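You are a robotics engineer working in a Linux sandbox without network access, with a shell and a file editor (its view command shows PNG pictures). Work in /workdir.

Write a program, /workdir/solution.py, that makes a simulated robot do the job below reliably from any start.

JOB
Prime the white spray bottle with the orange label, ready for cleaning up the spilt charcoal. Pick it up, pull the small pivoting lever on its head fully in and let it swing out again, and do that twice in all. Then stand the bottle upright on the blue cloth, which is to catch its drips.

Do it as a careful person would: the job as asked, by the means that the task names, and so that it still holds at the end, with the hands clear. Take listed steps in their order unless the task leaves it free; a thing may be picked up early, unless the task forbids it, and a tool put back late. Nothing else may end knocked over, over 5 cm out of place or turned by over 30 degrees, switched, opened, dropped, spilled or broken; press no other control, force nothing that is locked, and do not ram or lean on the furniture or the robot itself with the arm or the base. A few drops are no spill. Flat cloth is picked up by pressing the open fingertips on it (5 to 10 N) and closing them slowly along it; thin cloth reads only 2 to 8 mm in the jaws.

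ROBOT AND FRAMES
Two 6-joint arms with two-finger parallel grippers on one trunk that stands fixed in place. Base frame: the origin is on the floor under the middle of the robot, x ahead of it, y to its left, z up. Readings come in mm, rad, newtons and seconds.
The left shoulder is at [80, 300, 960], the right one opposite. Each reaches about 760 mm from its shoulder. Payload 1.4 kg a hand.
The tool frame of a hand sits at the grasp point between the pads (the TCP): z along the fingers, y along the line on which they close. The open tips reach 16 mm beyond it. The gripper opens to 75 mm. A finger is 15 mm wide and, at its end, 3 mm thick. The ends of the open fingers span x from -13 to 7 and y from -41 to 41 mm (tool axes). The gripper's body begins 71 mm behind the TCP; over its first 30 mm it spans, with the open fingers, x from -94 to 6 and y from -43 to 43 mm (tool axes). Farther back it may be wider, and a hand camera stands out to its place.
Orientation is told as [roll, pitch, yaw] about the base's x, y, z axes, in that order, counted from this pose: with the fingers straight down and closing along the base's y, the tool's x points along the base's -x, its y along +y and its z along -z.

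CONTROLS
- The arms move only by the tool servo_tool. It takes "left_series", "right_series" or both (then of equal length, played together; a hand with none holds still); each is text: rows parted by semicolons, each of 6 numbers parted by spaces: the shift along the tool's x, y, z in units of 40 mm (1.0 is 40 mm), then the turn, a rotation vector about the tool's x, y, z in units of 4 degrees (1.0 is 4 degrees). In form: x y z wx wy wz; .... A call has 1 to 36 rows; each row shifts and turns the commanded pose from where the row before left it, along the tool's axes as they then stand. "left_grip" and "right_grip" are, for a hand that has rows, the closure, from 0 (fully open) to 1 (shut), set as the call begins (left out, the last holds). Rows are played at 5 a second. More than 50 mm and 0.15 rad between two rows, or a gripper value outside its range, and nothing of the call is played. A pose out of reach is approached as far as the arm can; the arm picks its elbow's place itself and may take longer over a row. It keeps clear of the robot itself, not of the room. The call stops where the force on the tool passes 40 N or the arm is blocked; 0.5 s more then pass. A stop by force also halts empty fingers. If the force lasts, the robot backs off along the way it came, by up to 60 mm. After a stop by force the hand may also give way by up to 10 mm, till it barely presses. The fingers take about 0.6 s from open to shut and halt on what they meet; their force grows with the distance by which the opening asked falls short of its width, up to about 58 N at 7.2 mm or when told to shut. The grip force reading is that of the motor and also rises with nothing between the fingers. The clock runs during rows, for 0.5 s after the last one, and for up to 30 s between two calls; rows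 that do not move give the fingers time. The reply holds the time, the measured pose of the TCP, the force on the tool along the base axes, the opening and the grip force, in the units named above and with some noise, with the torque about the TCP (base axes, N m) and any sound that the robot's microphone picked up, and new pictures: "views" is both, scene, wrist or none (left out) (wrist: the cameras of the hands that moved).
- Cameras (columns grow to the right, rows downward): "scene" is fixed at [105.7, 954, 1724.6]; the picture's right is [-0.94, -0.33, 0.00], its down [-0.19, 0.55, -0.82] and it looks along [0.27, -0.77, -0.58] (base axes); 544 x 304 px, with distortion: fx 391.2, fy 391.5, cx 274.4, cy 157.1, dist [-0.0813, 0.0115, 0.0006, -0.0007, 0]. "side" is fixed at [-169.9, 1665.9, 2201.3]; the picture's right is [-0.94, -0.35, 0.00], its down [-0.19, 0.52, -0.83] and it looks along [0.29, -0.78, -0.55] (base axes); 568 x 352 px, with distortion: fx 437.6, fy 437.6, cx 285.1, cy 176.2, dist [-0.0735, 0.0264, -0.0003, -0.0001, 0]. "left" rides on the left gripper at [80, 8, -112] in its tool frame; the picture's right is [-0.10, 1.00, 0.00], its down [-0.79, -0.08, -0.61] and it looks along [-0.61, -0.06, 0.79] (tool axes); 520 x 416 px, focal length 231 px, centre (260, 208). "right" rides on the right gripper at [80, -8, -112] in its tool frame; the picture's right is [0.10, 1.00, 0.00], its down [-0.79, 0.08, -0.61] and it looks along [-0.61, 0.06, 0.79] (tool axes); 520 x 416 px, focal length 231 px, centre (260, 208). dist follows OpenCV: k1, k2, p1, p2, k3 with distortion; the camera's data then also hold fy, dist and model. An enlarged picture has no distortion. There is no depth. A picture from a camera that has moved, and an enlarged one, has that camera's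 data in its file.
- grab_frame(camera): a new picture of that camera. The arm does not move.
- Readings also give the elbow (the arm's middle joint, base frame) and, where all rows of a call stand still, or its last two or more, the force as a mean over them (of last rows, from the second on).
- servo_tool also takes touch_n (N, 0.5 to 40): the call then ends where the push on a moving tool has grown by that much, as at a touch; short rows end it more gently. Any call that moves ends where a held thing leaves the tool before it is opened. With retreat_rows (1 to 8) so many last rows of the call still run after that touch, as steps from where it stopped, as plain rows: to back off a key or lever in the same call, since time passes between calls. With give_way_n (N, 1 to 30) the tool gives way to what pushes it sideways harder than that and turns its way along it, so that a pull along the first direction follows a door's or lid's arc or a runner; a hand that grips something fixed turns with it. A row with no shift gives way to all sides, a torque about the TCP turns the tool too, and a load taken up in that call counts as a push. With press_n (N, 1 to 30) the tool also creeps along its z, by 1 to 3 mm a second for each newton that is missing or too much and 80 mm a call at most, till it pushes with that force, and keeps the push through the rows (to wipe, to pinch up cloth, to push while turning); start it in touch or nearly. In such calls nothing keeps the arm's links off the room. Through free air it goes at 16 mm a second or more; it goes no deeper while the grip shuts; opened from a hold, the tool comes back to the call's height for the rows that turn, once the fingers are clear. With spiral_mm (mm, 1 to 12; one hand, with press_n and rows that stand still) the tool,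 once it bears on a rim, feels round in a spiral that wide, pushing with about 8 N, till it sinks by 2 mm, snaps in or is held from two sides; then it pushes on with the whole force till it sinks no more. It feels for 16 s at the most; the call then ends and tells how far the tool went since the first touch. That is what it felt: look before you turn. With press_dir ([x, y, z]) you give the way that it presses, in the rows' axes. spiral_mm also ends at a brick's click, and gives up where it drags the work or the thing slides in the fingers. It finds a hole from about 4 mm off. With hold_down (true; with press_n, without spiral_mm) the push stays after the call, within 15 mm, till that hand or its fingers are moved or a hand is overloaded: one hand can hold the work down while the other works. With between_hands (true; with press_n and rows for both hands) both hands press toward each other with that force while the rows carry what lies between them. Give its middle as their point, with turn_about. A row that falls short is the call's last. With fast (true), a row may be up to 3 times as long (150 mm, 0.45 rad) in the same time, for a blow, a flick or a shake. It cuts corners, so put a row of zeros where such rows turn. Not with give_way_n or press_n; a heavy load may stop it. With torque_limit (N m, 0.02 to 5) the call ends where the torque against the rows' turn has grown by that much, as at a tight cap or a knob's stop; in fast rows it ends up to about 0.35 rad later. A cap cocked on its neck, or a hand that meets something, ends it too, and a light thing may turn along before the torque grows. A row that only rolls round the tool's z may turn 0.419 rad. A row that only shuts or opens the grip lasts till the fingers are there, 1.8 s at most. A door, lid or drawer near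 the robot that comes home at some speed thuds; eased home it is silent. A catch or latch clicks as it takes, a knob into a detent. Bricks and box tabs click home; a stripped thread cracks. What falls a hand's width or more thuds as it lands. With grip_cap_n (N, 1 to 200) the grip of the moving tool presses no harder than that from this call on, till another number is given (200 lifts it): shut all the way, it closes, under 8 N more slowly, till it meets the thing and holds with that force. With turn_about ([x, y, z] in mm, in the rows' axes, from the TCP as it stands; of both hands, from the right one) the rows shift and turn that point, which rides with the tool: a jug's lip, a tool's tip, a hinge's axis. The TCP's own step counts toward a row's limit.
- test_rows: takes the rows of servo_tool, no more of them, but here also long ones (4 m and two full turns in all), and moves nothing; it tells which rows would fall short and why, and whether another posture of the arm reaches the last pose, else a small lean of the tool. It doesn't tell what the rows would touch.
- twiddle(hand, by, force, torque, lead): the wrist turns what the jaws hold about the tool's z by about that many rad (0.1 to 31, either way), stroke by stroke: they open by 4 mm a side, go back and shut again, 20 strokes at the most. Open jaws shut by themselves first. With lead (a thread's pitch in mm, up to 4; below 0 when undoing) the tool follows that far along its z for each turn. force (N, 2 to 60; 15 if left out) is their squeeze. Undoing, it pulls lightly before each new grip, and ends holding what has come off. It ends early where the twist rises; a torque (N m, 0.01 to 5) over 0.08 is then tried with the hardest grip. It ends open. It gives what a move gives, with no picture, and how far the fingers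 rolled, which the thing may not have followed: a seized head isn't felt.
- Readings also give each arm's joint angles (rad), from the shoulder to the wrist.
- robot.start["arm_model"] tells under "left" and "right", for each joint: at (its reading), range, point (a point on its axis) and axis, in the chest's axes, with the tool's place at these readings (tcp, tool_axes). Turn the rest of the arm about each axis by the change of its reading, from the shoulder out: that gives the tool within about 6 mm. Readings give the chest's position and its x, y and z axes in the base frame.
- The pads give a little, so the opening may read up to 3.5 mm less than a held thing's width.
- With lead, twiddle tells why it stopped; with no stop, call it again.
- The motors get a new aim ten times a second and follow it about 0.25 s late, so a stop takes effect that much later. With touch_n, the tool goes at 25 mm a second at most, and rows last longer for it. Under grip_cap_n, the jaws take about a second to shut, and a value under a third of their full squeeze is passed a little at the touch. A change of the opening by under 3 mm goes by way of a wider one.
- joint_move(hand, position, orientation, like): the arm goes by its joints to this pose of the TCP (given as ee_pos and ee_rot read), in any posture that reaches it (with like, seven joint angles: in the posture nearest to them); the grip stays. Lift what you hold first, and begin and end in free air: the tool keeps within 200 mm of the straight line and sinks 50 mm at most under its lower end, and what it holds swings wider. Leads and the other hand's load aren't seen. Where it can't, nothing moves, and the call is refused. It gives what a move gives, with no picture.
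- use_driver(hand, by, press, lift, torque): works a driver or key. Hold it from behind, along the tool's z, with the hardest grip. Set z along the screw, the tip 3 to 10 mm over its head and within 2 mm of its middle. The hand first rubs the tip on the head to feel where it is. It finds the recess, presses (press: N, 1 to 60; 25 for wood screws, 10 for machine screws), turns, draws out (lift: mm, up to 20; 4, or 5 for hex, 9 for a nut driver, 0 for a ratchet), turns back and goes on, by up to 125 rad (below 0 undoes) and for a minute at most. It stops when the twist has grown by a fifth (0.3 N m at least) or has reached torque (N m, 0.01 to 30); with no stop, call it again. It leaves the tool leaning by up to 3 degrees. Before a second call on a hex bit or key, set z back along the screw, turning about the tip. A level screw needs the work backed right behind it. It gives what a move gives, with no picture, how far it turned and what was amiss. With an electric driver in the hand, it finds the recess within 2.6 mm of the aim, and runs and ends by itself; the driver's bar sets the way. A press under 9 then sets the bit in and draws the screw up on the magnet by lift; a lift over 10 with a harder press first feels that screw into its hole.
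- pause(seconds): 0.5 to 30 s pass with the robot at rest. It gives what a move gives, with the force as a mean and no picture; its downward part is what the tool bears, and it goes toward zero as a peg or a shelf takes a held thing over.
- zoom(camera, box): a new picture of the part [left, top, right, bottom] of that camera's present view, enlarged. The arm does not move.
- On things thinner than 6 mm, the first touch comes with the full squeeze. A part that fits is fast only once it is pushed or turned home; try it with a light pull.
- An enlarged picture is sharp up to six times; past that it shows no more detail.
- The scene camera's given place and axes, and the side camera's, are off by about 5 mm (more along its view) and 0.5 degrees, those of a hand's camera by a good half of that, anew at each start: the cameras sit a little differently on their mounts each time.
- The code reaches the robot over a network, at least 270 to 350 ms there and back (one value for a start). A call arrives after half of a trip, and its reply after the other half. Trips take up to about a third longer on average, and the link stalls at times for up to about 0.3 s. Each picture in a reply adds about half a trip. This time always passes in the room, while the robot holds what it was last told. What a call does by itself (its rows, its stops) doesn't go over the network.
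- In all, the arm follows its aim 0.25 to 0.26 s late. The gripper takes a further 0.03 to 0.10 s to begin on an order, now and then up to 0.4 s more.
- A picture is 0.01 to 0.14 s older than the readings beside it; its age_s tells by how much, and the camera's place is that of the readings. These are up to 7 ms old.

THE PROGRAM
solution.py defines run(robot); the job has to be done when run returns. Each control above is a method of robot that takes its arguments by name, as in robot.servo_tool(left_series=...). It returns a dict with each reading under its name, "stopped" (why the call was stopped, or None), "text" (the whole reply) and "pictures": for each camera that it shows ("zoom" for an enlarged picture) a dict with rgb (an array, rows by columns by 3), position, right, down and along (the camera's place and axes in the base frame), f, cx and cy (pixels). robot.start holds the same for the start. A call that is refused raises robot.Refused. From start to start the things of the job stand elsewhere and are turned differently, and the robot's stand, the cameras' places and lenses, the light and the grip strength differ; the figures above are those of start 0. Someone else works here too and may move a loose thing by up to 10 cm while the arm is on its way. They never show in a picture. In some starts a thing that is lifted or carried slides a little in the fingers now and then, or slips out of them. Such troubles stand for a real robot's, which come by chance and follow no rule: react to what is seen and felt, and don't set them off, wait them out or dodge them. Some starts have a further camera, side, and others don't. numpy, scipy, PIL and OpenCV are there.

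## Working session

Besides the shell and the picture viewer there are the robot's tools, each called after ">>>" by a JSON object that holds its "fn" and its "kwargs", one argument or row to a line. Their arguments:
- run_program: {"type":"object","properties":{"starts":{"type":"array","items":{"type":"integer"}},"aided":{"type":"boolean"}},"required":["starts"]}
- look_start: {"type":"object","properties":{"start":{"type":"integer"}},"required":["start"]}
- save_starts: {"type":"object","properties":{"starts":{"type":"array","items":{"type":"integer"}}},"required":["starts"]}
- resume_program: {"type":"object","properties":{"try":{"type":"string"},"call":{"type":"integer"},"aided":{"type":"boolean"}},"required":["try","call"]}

Start 0 reads:
clock: 0.0
left_ee_pos: [303.1, 300.0, 890.8]
left_ee_rot: [-0.009, 0.007, 0.0]
left_wrist_force: [-1.6, 0.1, 0.0]
left_torque: [-0.02, 0.03, 0.04]
left_opening: 75.3
left_gripper_force: 0.1
left_joint angles: [-0.005, 0.127, 0.0, 2.054, 0.967, 1.562, -0.005]
left_elbow: [114.4, 301.6, 1221.0]
right_ee_pos: [305.3, -301.9, 884.3]
right_ee_rot: [-0.005, 0.002, 0.002]
right_wrist_force: [0.0, -0.6, -0.2]
right_torque: [-0.02, -0.01, -0.02]
right_opening: 74.9
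right_gripper_force: 0.1
right_joint angles: [-0.003, 0.14, 0.0, 2.066, 0.937, 1.576, -0.005]
right_elbow: [118.8, -299.2, 1219.8]
chest position: [-0.0, 0.1, 960.0]
chest axes: [[1.0, 0.0, 0.0], [0.0, 1.0, 0.0], [0.0, 0.0, 1.0]]
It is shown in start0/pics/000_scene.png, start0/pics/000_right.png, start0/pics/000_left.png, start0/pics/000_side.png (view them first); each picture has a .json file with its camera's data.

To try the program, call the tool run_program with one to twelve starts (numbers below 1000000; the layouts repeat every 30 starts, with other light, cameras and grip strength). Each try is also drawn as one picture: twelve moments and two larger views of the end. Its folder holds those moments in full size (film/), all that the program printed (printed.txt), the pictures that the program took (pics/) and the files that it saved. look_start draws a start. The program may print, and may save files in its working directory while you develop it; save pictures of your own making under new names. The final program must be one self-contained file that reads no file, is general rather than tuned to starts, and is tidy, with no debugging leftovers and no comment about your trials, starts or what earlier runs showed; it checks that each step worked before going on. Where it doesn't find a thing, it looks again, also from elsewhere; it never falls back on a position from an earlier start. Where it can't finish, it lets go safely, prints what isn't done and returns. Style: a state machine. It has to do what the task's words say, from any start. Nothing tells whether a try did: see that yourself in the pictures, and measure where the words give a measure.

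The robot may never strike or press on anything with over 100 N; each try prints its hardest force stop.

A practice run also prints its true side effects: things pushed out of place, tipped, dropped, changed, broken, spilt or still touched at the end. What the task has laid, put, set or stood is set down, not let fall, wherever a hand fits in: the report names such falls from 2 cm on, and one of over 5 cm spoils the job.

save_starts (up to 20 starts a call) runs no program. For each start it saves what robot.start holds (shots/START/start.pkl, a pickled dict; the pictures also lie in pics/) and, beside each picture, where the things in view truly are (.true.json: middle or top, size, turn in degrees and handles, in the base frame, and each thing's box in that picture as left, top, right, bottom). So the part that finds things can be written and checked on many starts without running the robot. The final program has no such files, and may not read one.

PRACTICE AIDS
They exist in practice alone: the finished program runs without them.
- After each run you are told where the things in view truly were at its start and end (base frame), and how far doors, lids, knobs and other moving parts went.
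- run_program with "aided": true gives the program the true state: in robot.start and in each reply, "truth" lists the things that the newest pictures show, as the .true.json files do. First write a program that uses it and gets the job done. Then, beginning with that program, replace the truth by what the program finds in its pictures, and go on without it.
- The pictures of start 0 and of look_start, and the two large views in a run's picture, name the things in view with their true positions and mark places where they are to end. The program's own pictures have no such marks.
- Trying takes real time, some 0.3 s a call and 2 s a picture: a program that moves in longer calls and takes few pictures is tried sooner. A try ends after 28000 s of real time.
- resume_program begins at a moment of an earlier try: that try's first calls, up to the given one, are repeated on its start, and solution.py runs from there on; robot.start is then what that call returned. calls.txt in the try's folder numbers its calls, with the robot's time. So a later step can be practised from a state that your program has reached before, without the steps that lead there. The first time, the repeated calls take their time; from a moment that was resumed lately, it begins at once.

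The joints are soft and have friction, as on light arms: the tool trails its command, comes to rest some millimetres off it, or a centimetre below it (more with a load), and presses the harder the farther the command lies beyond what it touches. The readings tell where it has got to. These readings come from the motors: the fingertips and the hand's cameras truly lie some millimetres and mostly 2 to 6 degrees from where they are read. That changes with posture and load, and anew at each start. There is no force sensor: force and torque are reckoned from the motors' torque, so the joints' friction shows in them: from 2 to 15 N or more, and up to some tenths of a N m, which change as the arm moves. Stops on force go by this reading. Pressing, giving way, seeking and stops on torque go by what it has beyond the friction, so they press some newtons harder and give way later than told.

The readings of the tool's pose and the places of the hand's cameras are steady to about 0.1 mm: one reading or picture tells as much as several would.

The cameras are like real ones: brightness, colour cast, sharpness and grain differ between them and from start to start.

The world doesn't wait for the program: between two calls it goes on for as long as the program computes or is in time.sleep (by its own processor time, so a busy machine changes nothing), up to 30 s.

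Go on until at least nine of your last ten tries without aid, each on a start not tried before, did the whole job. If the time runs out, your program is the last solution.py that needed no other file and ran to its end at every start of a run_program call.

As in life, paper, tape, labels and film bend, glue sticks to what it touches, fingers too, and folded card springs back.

```bash
cd /workdir; ls -laR . | head -50; cat start0/pics/*.json; nproc; free -g; python3 -V
```

```text
.:
total 16
drwxr-xr-x  4 agent agent 4096 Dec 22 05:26 .
drwxr-xr-x 22 root  root  4096 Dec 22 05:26 ..
drwxr-xr-x  2 agent agent 4096 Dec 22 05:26 pics
drwxr-xr-x  3 agent agent 4096 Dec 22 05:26 start0

./pics:
total 8
drwxr-xr-x 2 agent agent 4096 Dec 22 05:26 .
drwxr-xr-x 4 agent agent 4096 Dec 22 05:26 ..

./start0:
total 12
drwxr-xr-x 3 agent agent 4096 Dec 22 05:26 .
drwxr-xr-x 4 agent agent 4096 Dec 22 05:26 ..
drwxr-xr-x 2 agent agent 4096 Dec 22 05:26 pics

./start0/pics:
total 996
drwxr-xr-x 2 agent agent   4096 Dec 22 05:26 .
drwxr-xr-x 3 agent agent   4096 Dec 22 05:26 ..
-rw-r--r-- 1 agent agent    197 Jan  1  1970 000_left.json
-rw-r--r-- 1 agent agent 274467 Jan  1  1970 000_left.png
-rw-r--r-- 1 agent agent    197 Jan  1  1970 000_right.json
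-rw-r--r-- 1 agent agent 235300 Jan  1  1970 000_right.png
-rw-r--r-- 1 agent agent    275 Jan  1  1970 000_scene.json
-rw-r--r-- 1 agent agent 226792 Jan  1  1970 000_scene.png
-rw-r--r-- 1 agent agent    277 Jan  1  1970 000_side.json
-rw-r--r-- 1 agent agent 249193 Jan  1  1970 000_side.png
{"position": [223.7, 309.9, 1002.8], "right": [0.0978, 0.9952, -0.0094], "down": [0.7912, -0.072, 0.6073], "along": [0.6038, -0.0668, -0.7944], "f": 230.6, "cx": 260.0, "cy": 208.0, "age_s": 0.021}{"position": [225.0, -308.8, 996.8], "right": [-0.0989, 0.9951, -0.0051], "down": [0.7879, 0.0815, 0.6103], "along": [0.6078, 0.0563, -0.7921], "f": 230.6, "cx": 260.0, "cy": 208.0, "age_s": 0.024}{"position": [105.7, 954.0, 1724.6], "right": [-0.945, -0.3272, 0.0], "down": [-0.1895, 0.5474, -0.8151], "along": [0.2667, -0.7702, -0.5793], "f": 391.2, "cx": 274.4, "cy": 157.1, "fy": 391.5, "dist": [-0.0813, 0.0115, 0.0006, -0.0007, 0], "model": "radial", "age_s": 0.085}{"position": [-169.9, 1665.9, 2201.3], "right": [-0.937, -0.3494, 0.0], "down": [-0.1935, 0.5188, -0.8327], "along": [0.291, -0.7802, -0.5537], "f": 437.6, "cx": 285.1, "cy": 176.2, "fy": 437.6, "dist": [-0.0735, 0.0264, -0.0003, -0.0001, 0], "model": "radial", "age_s": 0.118}2
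               total        used        free      shared  buff/cache   available
Mem:               3           0           3           0           0           3
Swap:              0           0           0
Python 3.13.15
```

View /workdir/start0/pics/000_scene.png

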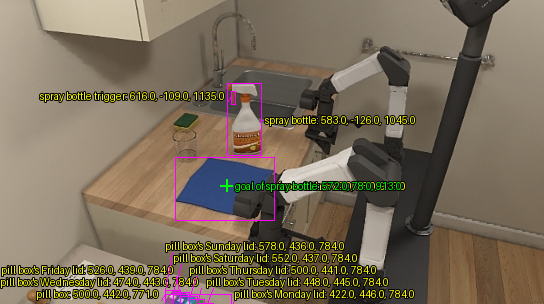

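View /workdir/start0/pics/000_right.png

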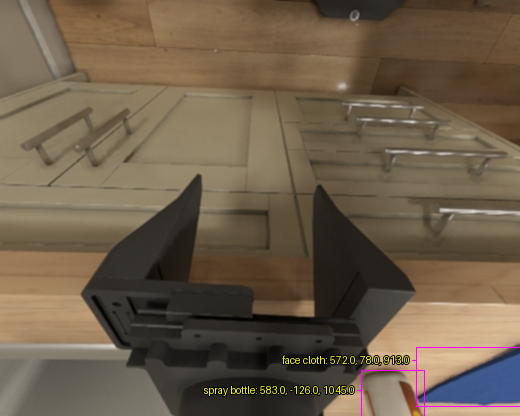

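View /workdir/start0/pics/000_left.png

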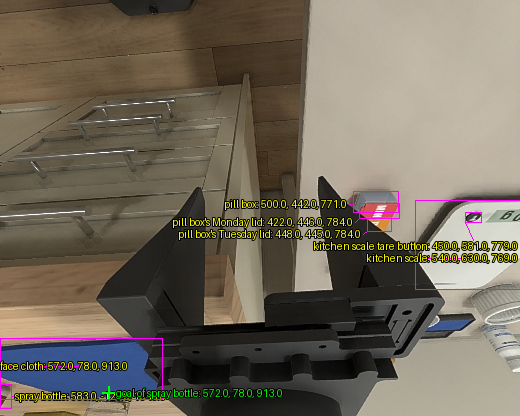

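View /workdir/start0/pics/000_side.png

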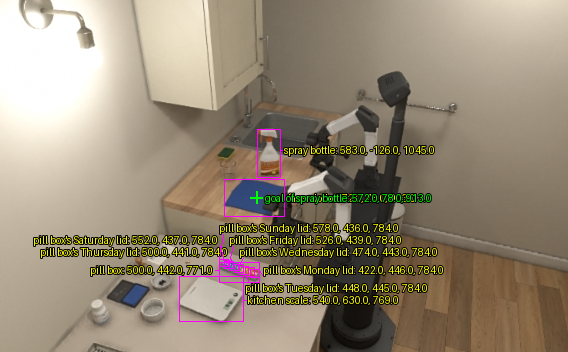

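>>> {"fn": "save_starts", "kwargs": {
  "starts": [0,1,2,3,4,5,6,7,8,9,10,11,12,13,14,15,16,17,18,19]
}}

```text
shots/0: start.pkl, pics/000_scene.true.json, pics/000_right.true.json, pics/000_left.true.json, pics/000_side.true.json
shots/1: start.pkl, pics/000_scene.true.json, pics/000_right.true.json, pics/000_left.true.json, pics/000_side.true.json
shots/2: start.pkl, pics/000_scene.true.json, pics/000_right.true.json, pics/000_left.true.json, pics/000_side.true.json
shots/3: start.pkl, pics/000_scene.true.json, pics/000_right.true.json, pics/000_left.true.json, pics/000_side.true.json
shots/4: start.pkl, pics/000_scene.true.json, pics/000_right.true.json, pics/000_left.true.json, pics/000_side.true.json
shots/5: start.pkl, pics/000_scene.true.json, pics/000_right.true.json, pics/000_left.true.json, pics/000_side.true.json
shots/6: start.pkl, pics/000_scene.true.json, pics/000_right.true.json, pics/000_left.true.json, pics/000_side.true.json
shots/7: start.pkl, pics/000_scene.true.json, pics/000_right.true.json, pics/000_left.true.json, pics/000_side.true.json
shots/8: start.pkl, pics/000_scene.true.json, pics/000_right.true.json, pics/000_left.true.json, pics/000_side.true.json
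shots/9: start.pkl, pics/000_scene.true.json, pics/000_right.true.json, pics/000_left.true.json, pics/000_side.true.json
shots/10: start.pkl, pics/000_scene.true.json, pics/000_right.true.json, pics/000_left.true.json, pics/000_side.true.json
shots/11: start.pkl, pics/000_scene.true.json, pics/000_right.true.json, pics/000_left.true.json, pics/000_side.true.json
shots/12: start.pkl, pics/000_scene.true.json, pics/000_right.true.json, pics/000_left.true.json, pics/000_side.true.json
shots/13: start.pkl, pics/000_scene.true.json, pics/000_right.true.json, pics/000_left.true.json, pics/000_side.true.json
shots/14: start.pkl, pics/000_scene.true.json, pics/000_right.true.json, pics/000_left.true.json, pics/000_side.true.json
shots/15: start.pkl, pics/000_scene.true.json, pics/000_right.true.json, pics/000_left.true.json, pics/000_side.true.json
shots/16: start.pkl, pics/000_scene.true.json, pics/000_right.true.json, pics/000_left.true.json, pics/000_side.true.json
shots/17: start.pkl, pics/000_scene.true.json, pics/000_right.true.json, pics/000_left.true.json, pics/000_side.true.json
shots/18: start.pkl, pics/000_scene.true.json, pics/000_right.true.json, pics/000_left.true.json, pics/000_side.true.json
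shots/19: start.pkl, pics/000_scene.true.json, pics/000_right.true.json, pics/000_left.true.json, pics/000_side.true.json
```

```bash
cd /workdir; ls shots/0 shots/0/pics; cat shots/0/pics/000_scene.true.json; python3 -c "
import pickle,numpy as np
s=pickle.load(open('shots/0/start.pkl','rb'))
for k,v in s.items():
    if k=='pictures':
        for c,p in v.items(): print(c,{a:(b.shape if hasattr(b,'shape') else b) for a,b in p.items()})
    else: print(k,':',v)
"
```

```text
shots/0:
pics
start.pkl

shots/0/pics:
000_left.json
000_left.png
000_left.true.json
000_right.json
000_right.png
000_right.true.json
000_scene.json
000_scene.png
000_scene.true.json
000_side.json
000_side.png
000_side.true.json
{"time_s": 0.0, "things": [{"name": "spray bottle", "centre": [583.0, -126.0, 1045.0], "size": [111.0, 58.0, 270.0], "yaw": -152.0, "tilt": 0, "foot_top_z": [910.0, 1180.0], "box": [227, 83, 261, 155]}, {"name": "spray bottle trigger", "centre": [616.0, -109.0, 1135.0], "handles": [[622.0, -106.0, 1130.0]], "moves": "turns", "axis": [-0.46, 0.89, 0.0], "pivot": [612.0, -111.0, 1158.0], "now": -0.0, "shut_open": [0.0, 20.0], "box": [231, 91, 235, 104]}, {"name": "face cloth", "centre": [572.0, 78.0, 913.0], "corners": [[695.0, -37.0, 913.0], [687.0, 205.0, 914.0], [441.0, 199.0, 913.0], [449.0, -44.0, 914.0]], "top_z": 915.0, "own_corners": [[441.0, 199.0, 913.0], [449.0, -44.0, 914.0], [695.0, -37.0, 913.0], [687.0, 205.0, 914.0]], "lies_open": 1.0, "box": [175, 157, 274, 220]}, {"name": "pill box's Monday lid", "centre": [422.0, 446.0, 784.0], "handles": [[421.0, 424.0, 783.0]], "moves": "turns", "axis": [-1.0, 0.07, 0.0], "pivot": [424.0, 468.0, 783.0], "now": -0.0, "shut_open": [0.0, 125.0], "box": [214, 309, 230, 321]}, {"name": "pill box's Tuesday lid", "centre": [448.0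, 445.0, 784.0], "handles": [[447.0, 423.0, 783.0]], "moves": "turns", "axis": [-1.0, 0.07, 0.0], "pivot": [450.0, 467.0, 783.0], "now": -0.0, "shut_open": [0.0, 125.0], "box": [206, 306, 221, 321]}, {"name": "pill box's Wednesday lid", "centre": [474.0, 443.0, 784.0], "handles": [[473.0, 421.0, 783.0]], "moves": "turns", "axis": [-1.0, 0.07, 0.0], "pivot": [476.0, 465.0, 783.0], "now": -0.0, "shut_open": [0.0, 125.0], "box": [197, 303, 213, 319]}, {"name": "pill box's Thursday lid", "centre": [500.0, 441.0, 784.0], "handles": [[499.0, 419.0, 783.0]], "moves": "turns", "axis": [-1.0, 0.07, 0.0], "pivot": [502.0, 463.0, 783.0], "now": -0.0, "shut_open": [0.0, 125.0], "box": [189, 299, 204, 315]}, {"name": "pill box", "centre": [500.0, 442.0, 771.0], "size": [184.0, 42.0, 22.0], "yaw": -4.0, "tilt": 0, "foot_top_z": [760.0, 782.0], "box": [165, 294, 231, 321]}, {"name": "pill box's Friday lid", "centre": [526.0, 439.0, 784.0], "handles": [[524.0, 417.0, 783.0]], "moves": "turns", "axis": [-1.0, 0.07, 0.0], "pivot": [528.0, 461.0, 783.0], "now": -0.0, "shut_open": [0.0, 125.0], "box": [180, 296, 197, 311]}, {"name": "pill box's Saturday lid", "centre": [552.0, 437.0, 784.0], "handles": [[550.0, 415.0, 783.0]], "moves": "turns", "axis": [-1.0, 0.07, 0.0], "pivot": [553.0, 459.0, 783.0], "now": -0.0, "shut_open": [0.0, 125.0], "box": [173, 292, 189, 308]}, {"name": "pill box's Sunday lid", "centre": [578.0, 436.0, 784.0], "handles": [[576.0, 414.0, 783.0]], "moves": "turns", "axis": [-1.0, 0.07, 0.0], "pivot": [579.0, 458.0, 783.0], "now": -0.0, "shut_open": [0.0, 125.0], "box": [165, 290, 180, 304]}, {"name": "kitchen scale tare button", "centre": [450.0, 581.0, 779.0], "handles": [[450.0, 581.0, 781.0]], "moves": "slides", "axis": [0.0, 0.0, -1.0], "now": -0.0, "shut_open":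 [0.0, 2.0]}, {"name": "kitchen scale", "centre": [540.0, 630.0, 769.0], "size": [170.0, 220.0, 18.0], "yaw": -94.0, "tilt": 0, "foot_top_z": [760.0, 778.0]}]}stopped : None
text : clock: 0.0
left_ee_pos: [303.1, 300.0, 890.8]
left_ee_rot: [-0.009, 0.007, 0.0]
left_wrist_force: [-1.6, 0.1, 0.0]
left_torque: [-0.02, 0.03, 0.04]
left_opening: 75.3
left_gripper_force: 0.1
left_joint angles: [-0.005, 0.127, 0.0, 2.054, 0.967, 1.562, -0.005]
left_elbow: [114.4, 301.6, 1221.0]
right_ee_pos: [305.3, -301.9, 884.3]
right_ee_rot: [-0.005, 0.002, 0.002]
right_wrist_force: [0.0, -0.6, -0.2]
right_torque: [-0.02, -0.01, -0.02]
right_opening: 74.9
right_gripper_force: 0.1
right_joint angles: [-0.003, 0.14, 0.0, 2.066, 0.937, 1.576, -0.005]
right_elbow: [118.8, -299.2, 1219.8]
chest position: [-0.0, 0.1, 960.0]
chest axes: [[1.0, 0.0, 0.0], [0.0, 1.0, 0.0], [0.0, 0.0, 1.0]]
clock : 0.0
left_ee_pos : [303.1, 300.0, 890.8]
left_ee_rot : [-0.009, 0.007, 0.0]
left_wrist_force : [-1.6, 0.1, 0.0]
left_torque : [-0.02, 0.03, 0.04]
left_opening : 75.3
left_gripper_force : 0.1
left_joint angles : [-0.005, 0.127, 0.0, 2.054, 0.967, 1.562, -0.005]
left_elbow : [114.4, 301.6, 1221.0]
right_ee_pos : [305.3, -301.9, 884.3]
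right_ee_rot : [-0.005, 0.002, 0.002]
right_wrist_force : [0.0, -0.6, -0.2]
right_torque : [-0.02, -0.01, -0.02]
right_opening : 74.9
right_gripper_force : 0.1
right_joint angles : [-0.003, 0.14, 0.0, 2.066, 0.937, 1.576, -0.005]
right_elbow : [118.8, -299.2, 1219.8]
chest position : [-0.0, 0.1, 960.0]
chest axes : [[1.0, 0.0, 0.0], [0.0, 1.0, 0.0], [0.0, 0.0, 1.0]]
scene {'position': (3,), 'right': (3,), 'down': (3,), 'along': (3,), 'f': 391.2, 'cx': 274.4, 'cy': 157.1, 'fy': 391.5, 'dist': (5,), 'model': 'radial', 'age_s': 0.085, 'rgb': (304, 544, 3)}
right {'position': (3,), 'right': (3,), 'down': (3,), 'along': (3,), 'f': 230.6, 'cx': 260.0, 'cy': 208.0, 'age_s': 0.024, 'rgb': (416, 520, 3)}
left {'position': (3,), 'right': (3,), 'down': (3,), 'along': (3,), 'f': 230.6, 'cx': 260.0, 'cy': 208.0, 'age_s': 0.021, 'rgb': (416, 520, 3)}
side {'position': (3,), 'right': (3,), 'down': (3,), 'along': (3,), 'f': 437.6, 'cx': 285.1, 'cy': 176.2, 'fy': 437.6, 'dist': (5,), 'model': 'radial', 'age_s': 0.118, 'rgb': (352, 568, 3)}
arm_model : {'left': {'at': [-0.00559, 0.12741, 0.0, 2.05338, 0.96726, 1.56242, -0.00559], 'range': [[-2.58309, 3.01942], [-1.53589, 2.05949], [0.0, 0.0], [0.03491, 3.05433], [-1.53589, 1.53589], [0.03491, 3.10669], [-2.05949, 2.05949]], 'point': [[60.0, 300.0, -40.9], [80.0, 300.1, 0.0], [80.0, 300.1, 0.0], [113.5, 300.3, 261.9], [348.7, 301.6, 170.7], [387.7, 301.8, 96.4], [348.0, 301.3, 61.4]], 'axis': [[0.0, 0.0, -1.0], [-0.0055, 1.0, 0.0], [0.0, 0.0, 0.0], [-0.0055, 1.0, 0.0], [-0.0055, 1.0, 0.0], [1.0, 0.0055, -0.0065], [0.0065, 0.0084, 0.9999]], 'slides': [False, False, False, False, False, False, False], 'tcp': [303.2, 300.2, -69.3], 'tool_axes': [[-1.0, 0.0, 0.0065], [-0.0001, 1.0, -0.0084], [-0.0065, -0.0084, -0.9999]]}, 'right': {'at': [-0.00401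, 0.13875, 0.0, 2.06647, 0.93759, 1.57551, -0.00576], 'range': [[-2.58309, 3.01942], [-1.53589, 2.05949], [0.0, 0.0], [0.03491, 3.05433], [-1.53589, 1.53589], [0.03491, 3.10669], [-2.05949, 2.05949]], 'point': [[60.0, -300.0, -40.9], [80.0, -300.1, 0.0], [80.0, -300.1, 0.0], [116.5, -300.2, 261.5], [349.4, -301.1, 164.5], [388.8, -301.3, 90.5], [349.3, -301.3, 55.2]], 'axis': [[0.0, 0.0, 1.0], [0.004, 1.0, 0.0], [0.0, 0.0, 0.0], [0.004, 1.0, 0.0], [0.004, 1.0, 0.0], [-1.0, 0.004, 0.0014], [-0.0014, -0.0048, -1.0]], 'slides': [False, False, False, False, False, False, False], 'tcp': [305.1, -302.0, -75.7], 'tool_axes': [[-1.0, -0.0017, 0.0014], [-0.0017, 1.0, -0.0048], [-0.0014, -0.0048, -1.0]]}}
```

>>> {"fn": "save_starts", "kwargs": {
  "starts": [20,21,22,23,24,25,26,27,28,29,30,31,32,33,34,35,36,37,38,39]
}}

```text
shots/20: start.pkl, pics/000_scene.true.json, pics/000_right.true.json, pics/000_left.true.json, pics/000_side.true.json
shots/21: start.pkl, pics/000_scene.true.json, pics/000_right.true.json, pics/000_left.true.json, pics/000_side.true.json
shots/22: start.pkl, pics/000_scene.true.json, pics/000_right.true.json, pics/000_left.true.json, pics/000_side.true.json
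shots/23: start.pkl, pics/000_scene.true.json, pics/000_right.true.json, pics/000_left.true.json, pics/000_side.true.json
shots/24: start.pkl, pics/000_scene.true.json, pics/000_right.true.json, pics/000_left.true.json, pics/000_side.true.json
shots/25: start.pkl, pics/000_scene.true.json, pics/000_right.true.json, pics/000_left.true.json, pics/000_side.true.json
shots/26: start.pkl, pics/000_scene.true.json, pics/000_right.true.json, pics/000_left.true.json, pics/000_side.true.json
shots/27: start.pkl, pics/000_scene.true.json, pics/000_right.true.json, pics/000_left.true.json, pics/000_side.true.json
shots/28: start.pkl, pics/000_scene.true.json, pics/000_right.true.json, pics/000_left.true.json, pics/000_side.true.json
shots/29: start.pkl, pics/000_scene.true.json, pics/000_right.true.json, pics/000_left.true.json, pics/000_side.true.json
shots/30: start.pkl, pics/000_scene.true.json, pics/000_right.true.json, pics/000_left.true.json, pics/000_side.true.json
shots/31: start.pkl, pics/000_scene.true.json, pics/000_right.true.json, pics/000_left.true.json, pics/000_side.true.json
shots/32: start.pkl, pics/000_scene.true.json, pics/000_right.true.json, pics/000_left.true.json, pics/000_side.true.json
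shots/33: start.pkl, pics/000_scene.true.json, pics/000_right.true.json, pics/000_left.true.json, pics/000_side.true.json
shots/34: start.pkl, pics/000_scene.true.json, pics/000_right.true.json, pics/000_left.true.json, pics/000_side.true.json
shots/35: start.pkl, pics/000_scene.true.json, pics/000_right.true.json, pics/000_left.true.json, pics/000_side.true.json
shots/36: start.pkl, pics/000_scene.true.json, pics/000_right.true.json, pics/000_left.true.json, pics/000_side.true.json
shots/37: start.pkl, pics/000_scene.true.json, pics/000_right.true.json, pics/000_left.true.json, pics/000_side.true.json
shots/38: start.pkl, pics/000_scene.true.json, pics/000_right.true.json, pics/000_left.true.json, pics/000_side.true.json
shots/39: start.pkl, pics/000_scene.true.json, pics/000_right.true.json, pics/000_left.true.json, pics/000_side.true.json
```

```bash
cd /workdir; mkdir -p dev; cat > dev/summ.py <<'E'
import pickle,json,glob,numpy as np,cv2
from PIL import Image
ims=[]
for i in range(40):
    s=pickle.load(open(f'shots/{i}/start.pkl','rb'))
    th={}
    for f in glob.glob(f'shots/{i}/pics/*.true.json'):
        for t in json.load(open(f))['things']: th.setdefault(t['name'],t)
    b=th.get('spray bottle'); c=[t for n,t in th.items() if 'cloth' in n]; tr=th.get('spray bottle trigger')
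    d=np.array(tr['centre'])-b['centre']
    print(i,list(s['pictures']),b['centre'],b['size'],b['yaw'],'noz',round(np.degrees(np.arctan2(d[1],d[0]))),[(t['name'],t['centre']) for t in c],np.round(s['pictures']['scene']['position']), s['pictures']['scene']['rgb'].shape, round(s['pictures']['scene']['f']),s['left_ee_pos'],s['chest position'])
    print('     ',[n for n in th if 'lid' not in n])
    im=cv2.resize(s['pictures']['scene']['rgb'],(544,304)).copy(); cv2.putText(im,str(i),(5,25),0,0.9,(255,255,0),2); ims.append(im)
for k in range(0,36,12):
    Image.fromarray(np.vstack([np.hstack(ims[k+r*3:k+r*3+3]) for r in range(4)])).save(f'dev/m{k}.png')
E
python3 dev/summ.py
```

```text
0 ['scene', 'right', 'left', 'side'] [583.0, -126.0, 1045.0] [111.0, 58.0, 270.0] -152.0 noz 27 [('face cloth', [572.0, 78.0, 913.0])] [ 106.  954. 1725.] (304, 544, 3) 391 [303.1, 300.0, 890.8] [-0.0, 0.1, 960.0]
      ['spray bottle', 'spray bottle trigger', 'face cloth', 'pill box', 'kitchen scale tare button', 'kitchen scale']
1 ['scene', 'right', 'left', 'side'] [674.0, -135.0, 1045.0] [111.0, 58.0, 270.0] -140.0 noz 39 [('face cloth', [522.0, 178.0, 913.0])] [ 630.  683. 1572.] (304, 544, 3) 391 [311.5, 299.4, 1033.3] [0.0, -0.1, 959.9]
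      ['spray bottle', 'spray bottle trigger', 'face cloth', 'pill box', 'top sink unit drawer']
2 ['scene', 'right', 'left', 'side'] [550.0, -242.0, 1045.0] [111.0, 58.0, 270.0] -167.0 noz 13 [('face cloth', [672.0, 128.0, 913.0])] [ 459.  693. 1591.] (304, 544, 3) 391 [398.4, 298.9, 886.2] [0.2, 0.1, 959.9]
      ['spray bottle', 'spray bottle trigger', 'face cloth', 'pill box', 'kitchen scale tare button', 'top sink unit drawer']
3 ['scene', 'right', 'left', 'side'] [648.0, -121.0, 1045.0] [111.0, 58.0, 270.0] -106.0 noz 74 [('face cloth', [522.0, 78.0, 913.0])] [ 288.  -10. 1983.] (304, 544, 3) 391 [325.2, 300.2, 1030.0] [-0.1, -0.2, 960.0]
      ['spray bottle', 'spray bottle trigger', 'face cloth', 'pill box', 'kitchen scale tare button']
4 ['scene', 'right', 'left', 'side'] [644.0, -200.0, 1045.0] [111.0, 58.0, 270.0] 175.0 noz -5 [('face cloth', [622.0, 178.0, 913.0])] [ -37. -768. 1860.] (304, 544, 3) 381 [305.7, 302.1, 885.5] [-0.1, -0.1, 959.9]
      ['spray bottle', 'spray bottle trigger', 'face cloth', 'pill box', 'top sink unit drawer', 'kitchen scale tare button']
5 ['scene', 'right', 'left', 'side'] [539.0, -223.0, 1045.0] [111.0, 58.0, 270.0] -174.0 noz 6 [('face cloth', [672.0, 128.0, 913.0])] [ 346.  736. 1508.] (304, 544, 3) 303 [398.4, 302.9, 885.3] [0.1, 0.0, 960.0]
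      ['spray bottle', 'spray bottle trigger', 'face cloth', 'pill box', 'top sink unit drawer']
6 ['scene', 'right', 'left', 'side'] [411.0, -227.0, 1045.0] [111.0, 58.0, 270.0] 156.0 noz -24 [('face cloth', [522.0, 128.0, 913.0])] [ 365.  409. 1803.] (304, 544, 3) 376 [305.8, 299.8, 1033.3] [-0.1, -0.1, 960.1]
      ['spray bottle', 'spray bottle trigger', 'face cloth', 'pill box', 'kitchen scale tare button', 'top sink unit drawer']
7 ['scene', 'right', 'left', 'side'] [613.0, -88.0, 1045.0] [111.0, 58.0, 270.0] -144.0 noz 36 [('face cloth', [572.0, 128.0, 913.0])] [  -2.  921. 1698.] (304, 544, 3) 391 [306.5, 300.2, 885.3] [-0.0, -0.0, 960.0]
      ['spray bottle', 'spray bottle trigger', 'face cloth', 'pill box', 'top sink unit drawer']
8 ['scene', 'right', 'left', 'side'] [442.0, -65.0, 1045.0] [111.0, 58.0, 270.0] 25.0 noz -156 [('face cloth', [572.0, 178.0, 913.0])] [ 133.  562. 1638.] (304, 544, 3) 311 [306.6, 300.3, 885.5] [-0.0, 0.0, 960.0]
      ['spray bottle', 'spray bottle trigger', 'face cloth', 'pill box', 'top sink unit drawer']
9 ['scene', 'right', 'left', 'side'] [613.0, -77.0, 1045.0] [111.0, 58.0, 270.0] -123.0 noz 57 [('face cloth', [522.0, 128.0, 913.0])] [ 516.  607. 1675.] (304, 544, 3) 391 [306.7, 302.6, 1033.3] [-0.2, 0.0, 960.0]
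      ['spray bottle', 'spray bottle trigger', 'face cloth', 'pill box', 'kitchen scale tare button', 'top sink unit drawer']
10 ['scene', 'right', 'left', 'side'] [575.0, -208.0, 1045.0] [111.0, 58.0, 270.0] 29.0 noz -151 [('face cloth', [572.0, 128.0, 913.0])] [ -13.  888. 1736.] (304, 544, 3) 391 [306.8, 301.8, 885.6] [0.1, -0.0, 960.0]
      ['spray bottle', 'spray bottle trigger', 'face cloth', 'pill box', 'top sink unit drawer']
11 ['scene', 'right', 'left', 'side'] [538.0, -137.0, 1045.0] [111.0, 58.0, 270.0] -6.0 noz 174 [('face cloth', [572.0, 78.0, 913.0])] [ 566.  708. 1518.] (304, 544, 3) 391 [307.6, 298.0, 885.8] [-0.0, 0.0, 960.0]
      ['spray bottle', 'spray bottle trigger', 'face cloth', 'pill box', 'kitchen scale tare button', 'kitchen scale', 'top sink unit drawer']
12 ['scene', 'right', 'left', 'side'] [531.0, -176.0, 1045.0] [111.0, 58.0, 270.0] 142.0 noz -37 [('face cloth', [572.0, 178.0, 913.0])] [-166. -531. 1964.] (304, 544, 3) 391 [302.8, 299.6, 890.7] [0.2, 0.1, 960.2]
      ['spray bottle', 'spray bottle trigger', 'face cloth', 'pill box', 'top sink unit drawer']
13 ['scene', 'right', 'left', 'side'] [471.0, -215.0, 1045.0] [111.0, 58.0, 270.0] -49.0 noz 132 [('face cloth', [572.0, 78.0, 913.0])] [ 133. -164. 1856.] (304, 544, 3) 357 [306.3, 300.4, 885.1] [-0.1, 0.1, 960.0]
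      ['spray bottle', 'spray bottle trigger', 'face cloth', 'pill box', 'kitchen scale tare button', 'kitchen scale']
14 ['scene', 'right', 'left', 'side'] [640.0, -114.0, 1045.0] [111.0, 58.0, 270.0] -1.0 noz 178 [('face cloth', [522.0, 128.0, 913.0])] [ 381.  470. 1811.] (304, 544, 3) 391 [307.7, 302.5, 1033.0] [-0.2, -0.0, 960.1]
      ['spray bottle', 'spray bottle trigger', 'face cloth', 'pill box', 'kitchen scale tare button', 'top sink unit drawer']
15 ['scene', 'right', 'left', 'side'] [553.0, -285.0, 1045.0] [111.0, 58.0, 270.0] -29.0 noz 151 [('face cloth', [572.0, 78.0, 913.0])] [ 404.  310. 1883.] (304, 544, 3) 388 [307.0, 299.9, 884.8] [0.1, 0.1, 960.1]
      ['spray bottle', 'spray bottle trigger', 'face cloth', 'pill box', 'kitchen scale tare button', 'kitchen scale', 'top sink unit drawer']
16 ['scene', 'right', 'left', 'side'] [558.0, -78.0, 1045.0] [111.0, 58.0, 270.0] -34.0 noz 145 [('face cloth', [572.0, 128.0, 913.0])] [ 128.  640. 1526.] (304, 544, 3) 298 [306.0, 298.3, 884.9] [0.0, 0.1, 960.0]
      ['spray bottle', 'spray bottle trigger', 'face cloth', 'pill box', 'top sink unit drawer']
17 ['scene', 'right', 'left', 'side'] [524.0, -162.0, 1045.0] [111.0, 58.0, 270.0] 22.0 noz -158 [('face cloth', [572.0, 128.0, 913.0])] [ 116. -539. 1648.] (304, 544, 3) 288 [308.1, 300.2, 885.7] [0.0, -0.1, 959.9]
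      ['spray bottle', 'spray bottle trigger', 'face cloth', 'pill box', 'top sink unit drawer']
18 ['scene', 'right', 'left', 'side'] [502.0, -53.0, 1045.0] [111.0, 58.0, 270.0] -175.0 noz 5 [('face cloth', [522.0, 178.0, 913.0])] [ 637. -775. 1572.] (304, 544, 3) 380 [306.4, 297.6, 1033.0] [-0.0, 0.0, 959.8]
      ['spray bottle', 'spray bottle trigger', 'face cloth', 'pill box', 'top sink unit drawer']
19 ['scene', 'right', 'left', 'side'] [580.0, -153.0, 1045.0] [111.0, 58.0, 270.0] -32.0 noz 148 [('face cloth', [572.0, 178.0, 913.0])] [ 118.  513. 1667.] (304, 544, 3) 287 [306.1, 300.0, 885.8] [0.0, 0.1, 960.0]
      ['spray bottle', 'spray bottle trigger', 'face cloth', 'pill box', 'top sink unit drawer']
20 ['scene', 'right', 'left', 'side'] [502.0, -191.0, 1045.0] [111.0, 58.0, 270.0] -1.0 noz 178 [('face cloth', [622.0, 178.0, 913.0])] [-206.  806. 2298.] (304, 544, 3) 391 [305.6, 301.7, 885.1] [-0.1, -0.1, 959.9]
      ['spray bottle', 'spray bottle trigger', 'face cloth', 'pill box', 'top sink unit drawer']
21 ['scene', 'right', 'left', 'side'] [707.0, -132.0, 1045.0] [111.0, 58.0, 270.0] -151.0 noz 29 [('face cloth', [522.0, 128.0, 913.0])] [ 791. -718. 1694.] (304, 544, 3) 391 [306.4, 300.1, 1032.1] [-0.0, 0.1, 960.0]
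      ['spray bottle', 'spray bottle trigger', 'face cloth', 'pill box', 'kitchen scale tare button', 'top sink unit drawer']
22 ['scene', 'right', 'left', 'side'] [458.0, -144.0, 1045.0] [111.0, 58.0, 270.0] -95.0 noz 85 [('face cloth', [572.0, 178.0, 913.0])] [ 245.   71. 1899.] (304, 544, 3) 391 [302.8, 300.1, 890.2] [0.1, 0.0, 960.0]
      ['spray bottle', 'spray bottle trigger', 'face cloth', 'pill box', 'top sink unit drawer', 'kitchen scale tare button']
23 ['scene', 'right', 'left', 'side'] [454.0, -175.0, 1045.0] [111.0, 58.0, 270.0] 88.0 noz -92 [('face cloth', [572.0, 128.0, 913.0])] [ -25.  -69. 2190.] (304, 544, 3) 391 [305.6, 300.5, 885.0] [0.1, -0.1, 960.1]
      ['spray bottle', 'spray bottle trigger', 'face cloth', 'pill box', 'top sink unit drawer']
24 ['scene', 'right', 'left', 'side'] [650.0, -94.0, 1045.0] [111.0, 58.0, 270.0] 173.0 noz -8 [('face cloth', [522.0, 178.0, 913.0])] [ 483.  689. 1585.] (304, 544, 3) 391 [305.3, 302.8, 1032.7] [-0.1, -0.0, 960.2]
      ['spray bottle', 'spray bottle trigger', 'face cloth', 'pill box', 'top sink unit drawer']
25 ['scene', 'right', 'left', 'side'] [643.0, -144.0, 1045.0] [111.0, 58.0, 270.0] 171.0 noz -9 [('face cloth', [572.0, 78.0, 913.0])] [ 819.  683. 1516.] (304, 544, 3) 391 [307.3, 299.6, 884.8] [0.0, 0.0, 960.0]
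      ['spray bottle', 'spray bottle trigger', 'face cloth', 'pill box', 'kitchen scale tare button', 'kitchen scale', 'top sink unit drawer']
26 ['scene', 'right', 'left', 'side'] [495.0, -222.0, 1045.0] [111.0, 58.0, 270.0] -145.0 noz 35 [('face cloth', [522.0, 128.0, 913.0])] [  47.  517. 1718.] (304, 544, 3) 294 [292.2, 377.7, 1033.9] [0.3, -0.1, 960.0]
      ['spray bottle', 'spray bottle trigger', 'face cloth', 'pill box', 'kitchen scale tare button', 'kitchen scale']
27 ['scene', 'right', 'left', 'side'] [509.0, -214.0, 1045.0] [111.0, 58.0, 270.0] 85.0 noz -95 [('face cloth', [572.0, 78.0, 913.0])] [ 139.  -76. 1870.] (304, 544, 3) 391 [307.6, 300.3, 884.6] [0.0, 0.1, 960.1]
      ['spray bottle', 'spray bottle trigger', 'face cloth', 'pill box', 'kitchen scale tare button', 'kitchen scale', 'top sink unit drawer']
28 ['scene', 'right', 'left', 'side'] [507.0, -63.0, 1045.0] [111.0, 58.0, 270.0] 95.0 noz -84 [('face cloth', [572.0, 178.0, 913.0])] [ 112. -105. 1857.] (304, 544, 3) 336 [306.7, 297.7, 885.0] [0.1, 0.1, 959.8]
      ['spray bottle', 'spray bottle trigger', 'face cloth', 'pill box', 'top sink unit drawer', 'second sink unit drawer']
29 ['scene', 'right', 'left', 'side'] [606.0, -100.0, 1045.0] [111.0, 58.0, 270.0] -145.0 noz 35 [('face cloth', [572.0, 128.0, 913.0])] [ 259.  957. 1794.] (304, 544, 3) 391 [308.7, 302.3, 885.0] [-0.2, 0.0, 960.0]
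      ['spray bottle', 'spray bottle trigger', 'face cloth', 'pill box', 'top sink unit drawer']
30 ['scene', 'right', 'left', 'side'] [583.0, -126.0, 1045.0] [111.0, 58.0, 270.0] -152.0 noz 27 [('face cloth', [572.0, 78.0, 913.0])] [ -17.  884. 1738.] (304, 544, 3) 391 [303.2, 297.6, 887.6] [0.0, -0.0, 960.0]
      ['spray bottle', 'spray bottle trigger', 'face cloth', 'pill box', 'kitchen scale tare button', 'kitchen scale']
31 ['scene', 'right', 'left', 'side'] [674.0, -135.0, 1045.0] [111.0, 58.0, 270.0] -140.0 noz 39 [('face cloth', [522.0, 178.0, 913.0])] [ 330.  630. 1648.] (304, 544, 3) 378 [311.3, 300.0, 1032.9] [-0.2, 0.1, 960.0]
      ['spray bottle', 'spray bottle trigger', 'face cloth', 'pill box', 'top sink unit drawer']
32 ['scene', 'right', 'left', 'side'] [550.0, -242.0, 1045.0] [111.0, 58.0, 270.0] -167.0 noz 13 [('face cloth', [672.0, 128.0, 913.0])] [ 194.  672. 1531.] (304, 544, 3) 301 [398.3, 299.1, 886.2] [-0.1, -0.2, 960.0]
      ['spray bottle', 'spray bottle trigger', 'face cloth', 'pill box', 'kitchen scale tare button', 'top sink unit drawer']
33 ['scene', 'right', 'left', 'side'] [648.0, -121.0, 1045.0] [111.0, 58.0, 270.0] -106.0 noz 74 [('face cloth', [522.0, 78.0, 913.0])] [ 164.  -44. 1951.] (304, 544, 3) 391 [325.1, 300.5, 1029.8] [0.2, 0.1, 960.2]
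      ['spray bottle', 'spray bottle trigger', 'face cloth', 'pill box', 'kitchen scale tare button']
34 ['scene', 'right', 'left', 'side'] [644.0, -200.0, 1045.0] [111.0, 58.0, 270.0] 175.0 noz -5 [('face cloth', [622.0, 178.0, 913.0])] [ 244.  506. 1743.] (304, 544, 3) 391 [306.4, 302.0, 886.2] [-0.1, 0.0, 960.2]
      ['spray bottle', 'spray bottle trigger', 'face cloth', 'pill box', 'top sink unit drawer', 'kitchen scale tare button']
35 ['scene', 'right', 'left', 'side'] [539.0, -223.0, 1045.0] [111.0, 58.0, 270.0] -174.0 noz 6 [('face cloth', [672.0, 128.0, 913.0])] [ 355.  308. 1879.] (304, 544, 3) 391 [398.0, 300.1, 884.6] [-0.1, -0.2, 960.0]
      ['spray bottle', 'spray bottle trigger', 'face cloth', 'pill box', 'top sink unit drawer']
36 ['scene', 'right', 'left', 'side'] [411.0, -227.0, 1045.0] [111.0, 58.0, 270.0] 156.0 noz -24 [('face cloth', [522.0, 128.0, 913.0])] [ 618.  617. 1511.] (304, 544, 3) 350 [305.7, 299.9, 1033.2] [-0.1, 0.1, 960.0]
      ['spray bottle', 'spray bottle trigger', 'face cloth', 'pill box', 'kitchen scale tare button', 'top sink unit drawer']
37 ['scene', 'right', 'left', 'side'] [613.0, -88.0, 1045.0] [111.0, 58.0, 270.0] -144.0 noz 36 [('face cloth', [572.0, 128.0, 913.0])] [ 484.  720. 1557.] (304, 544, 3) 391 [306.5, 300.4, 884.8] [0.1, -0.1, 960.0]
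      ['spray bottle', 'spray bottle trigger', 'face cloth', 'pill box', 'kitchen scale tare button', 'top sink unit drawer']
38 ['scene', 'right', 'left', 'side'] [442.0, -65.0, 1045.0] [111.0, 58.0, 270.0] 25.0 noz -156 [('face cloth', [572.0, 178.0, 913.0])] [ 190.  689. 1491.] (304, 544, 3) 305 [306.2, 297.8, 885.1] [-0.0, -0.0, 960.1]
      ['spray bottle', 'spray bottle trigger', 'face cloth', 'pill box', 'top sink unit drawer']
39 ['scene', 'right', 'left', 'side'] [613.0, -77.0, 1045.0] [111.0, 58.0, 270.0] -123.0 noz 57 [('face cloth', [522.0, 128.0, 913.0])] [ 223.   80. 1954.] (304, 544, 3) 315 [306.9, 299.9, 1033.2] [-0.0, -0.2, 959.8]
      ['spray bottle', 'spray bottle trigger', 'face cloth', 'pill box', 'kitchen scale tare button', 'top sink unit drawer']
```

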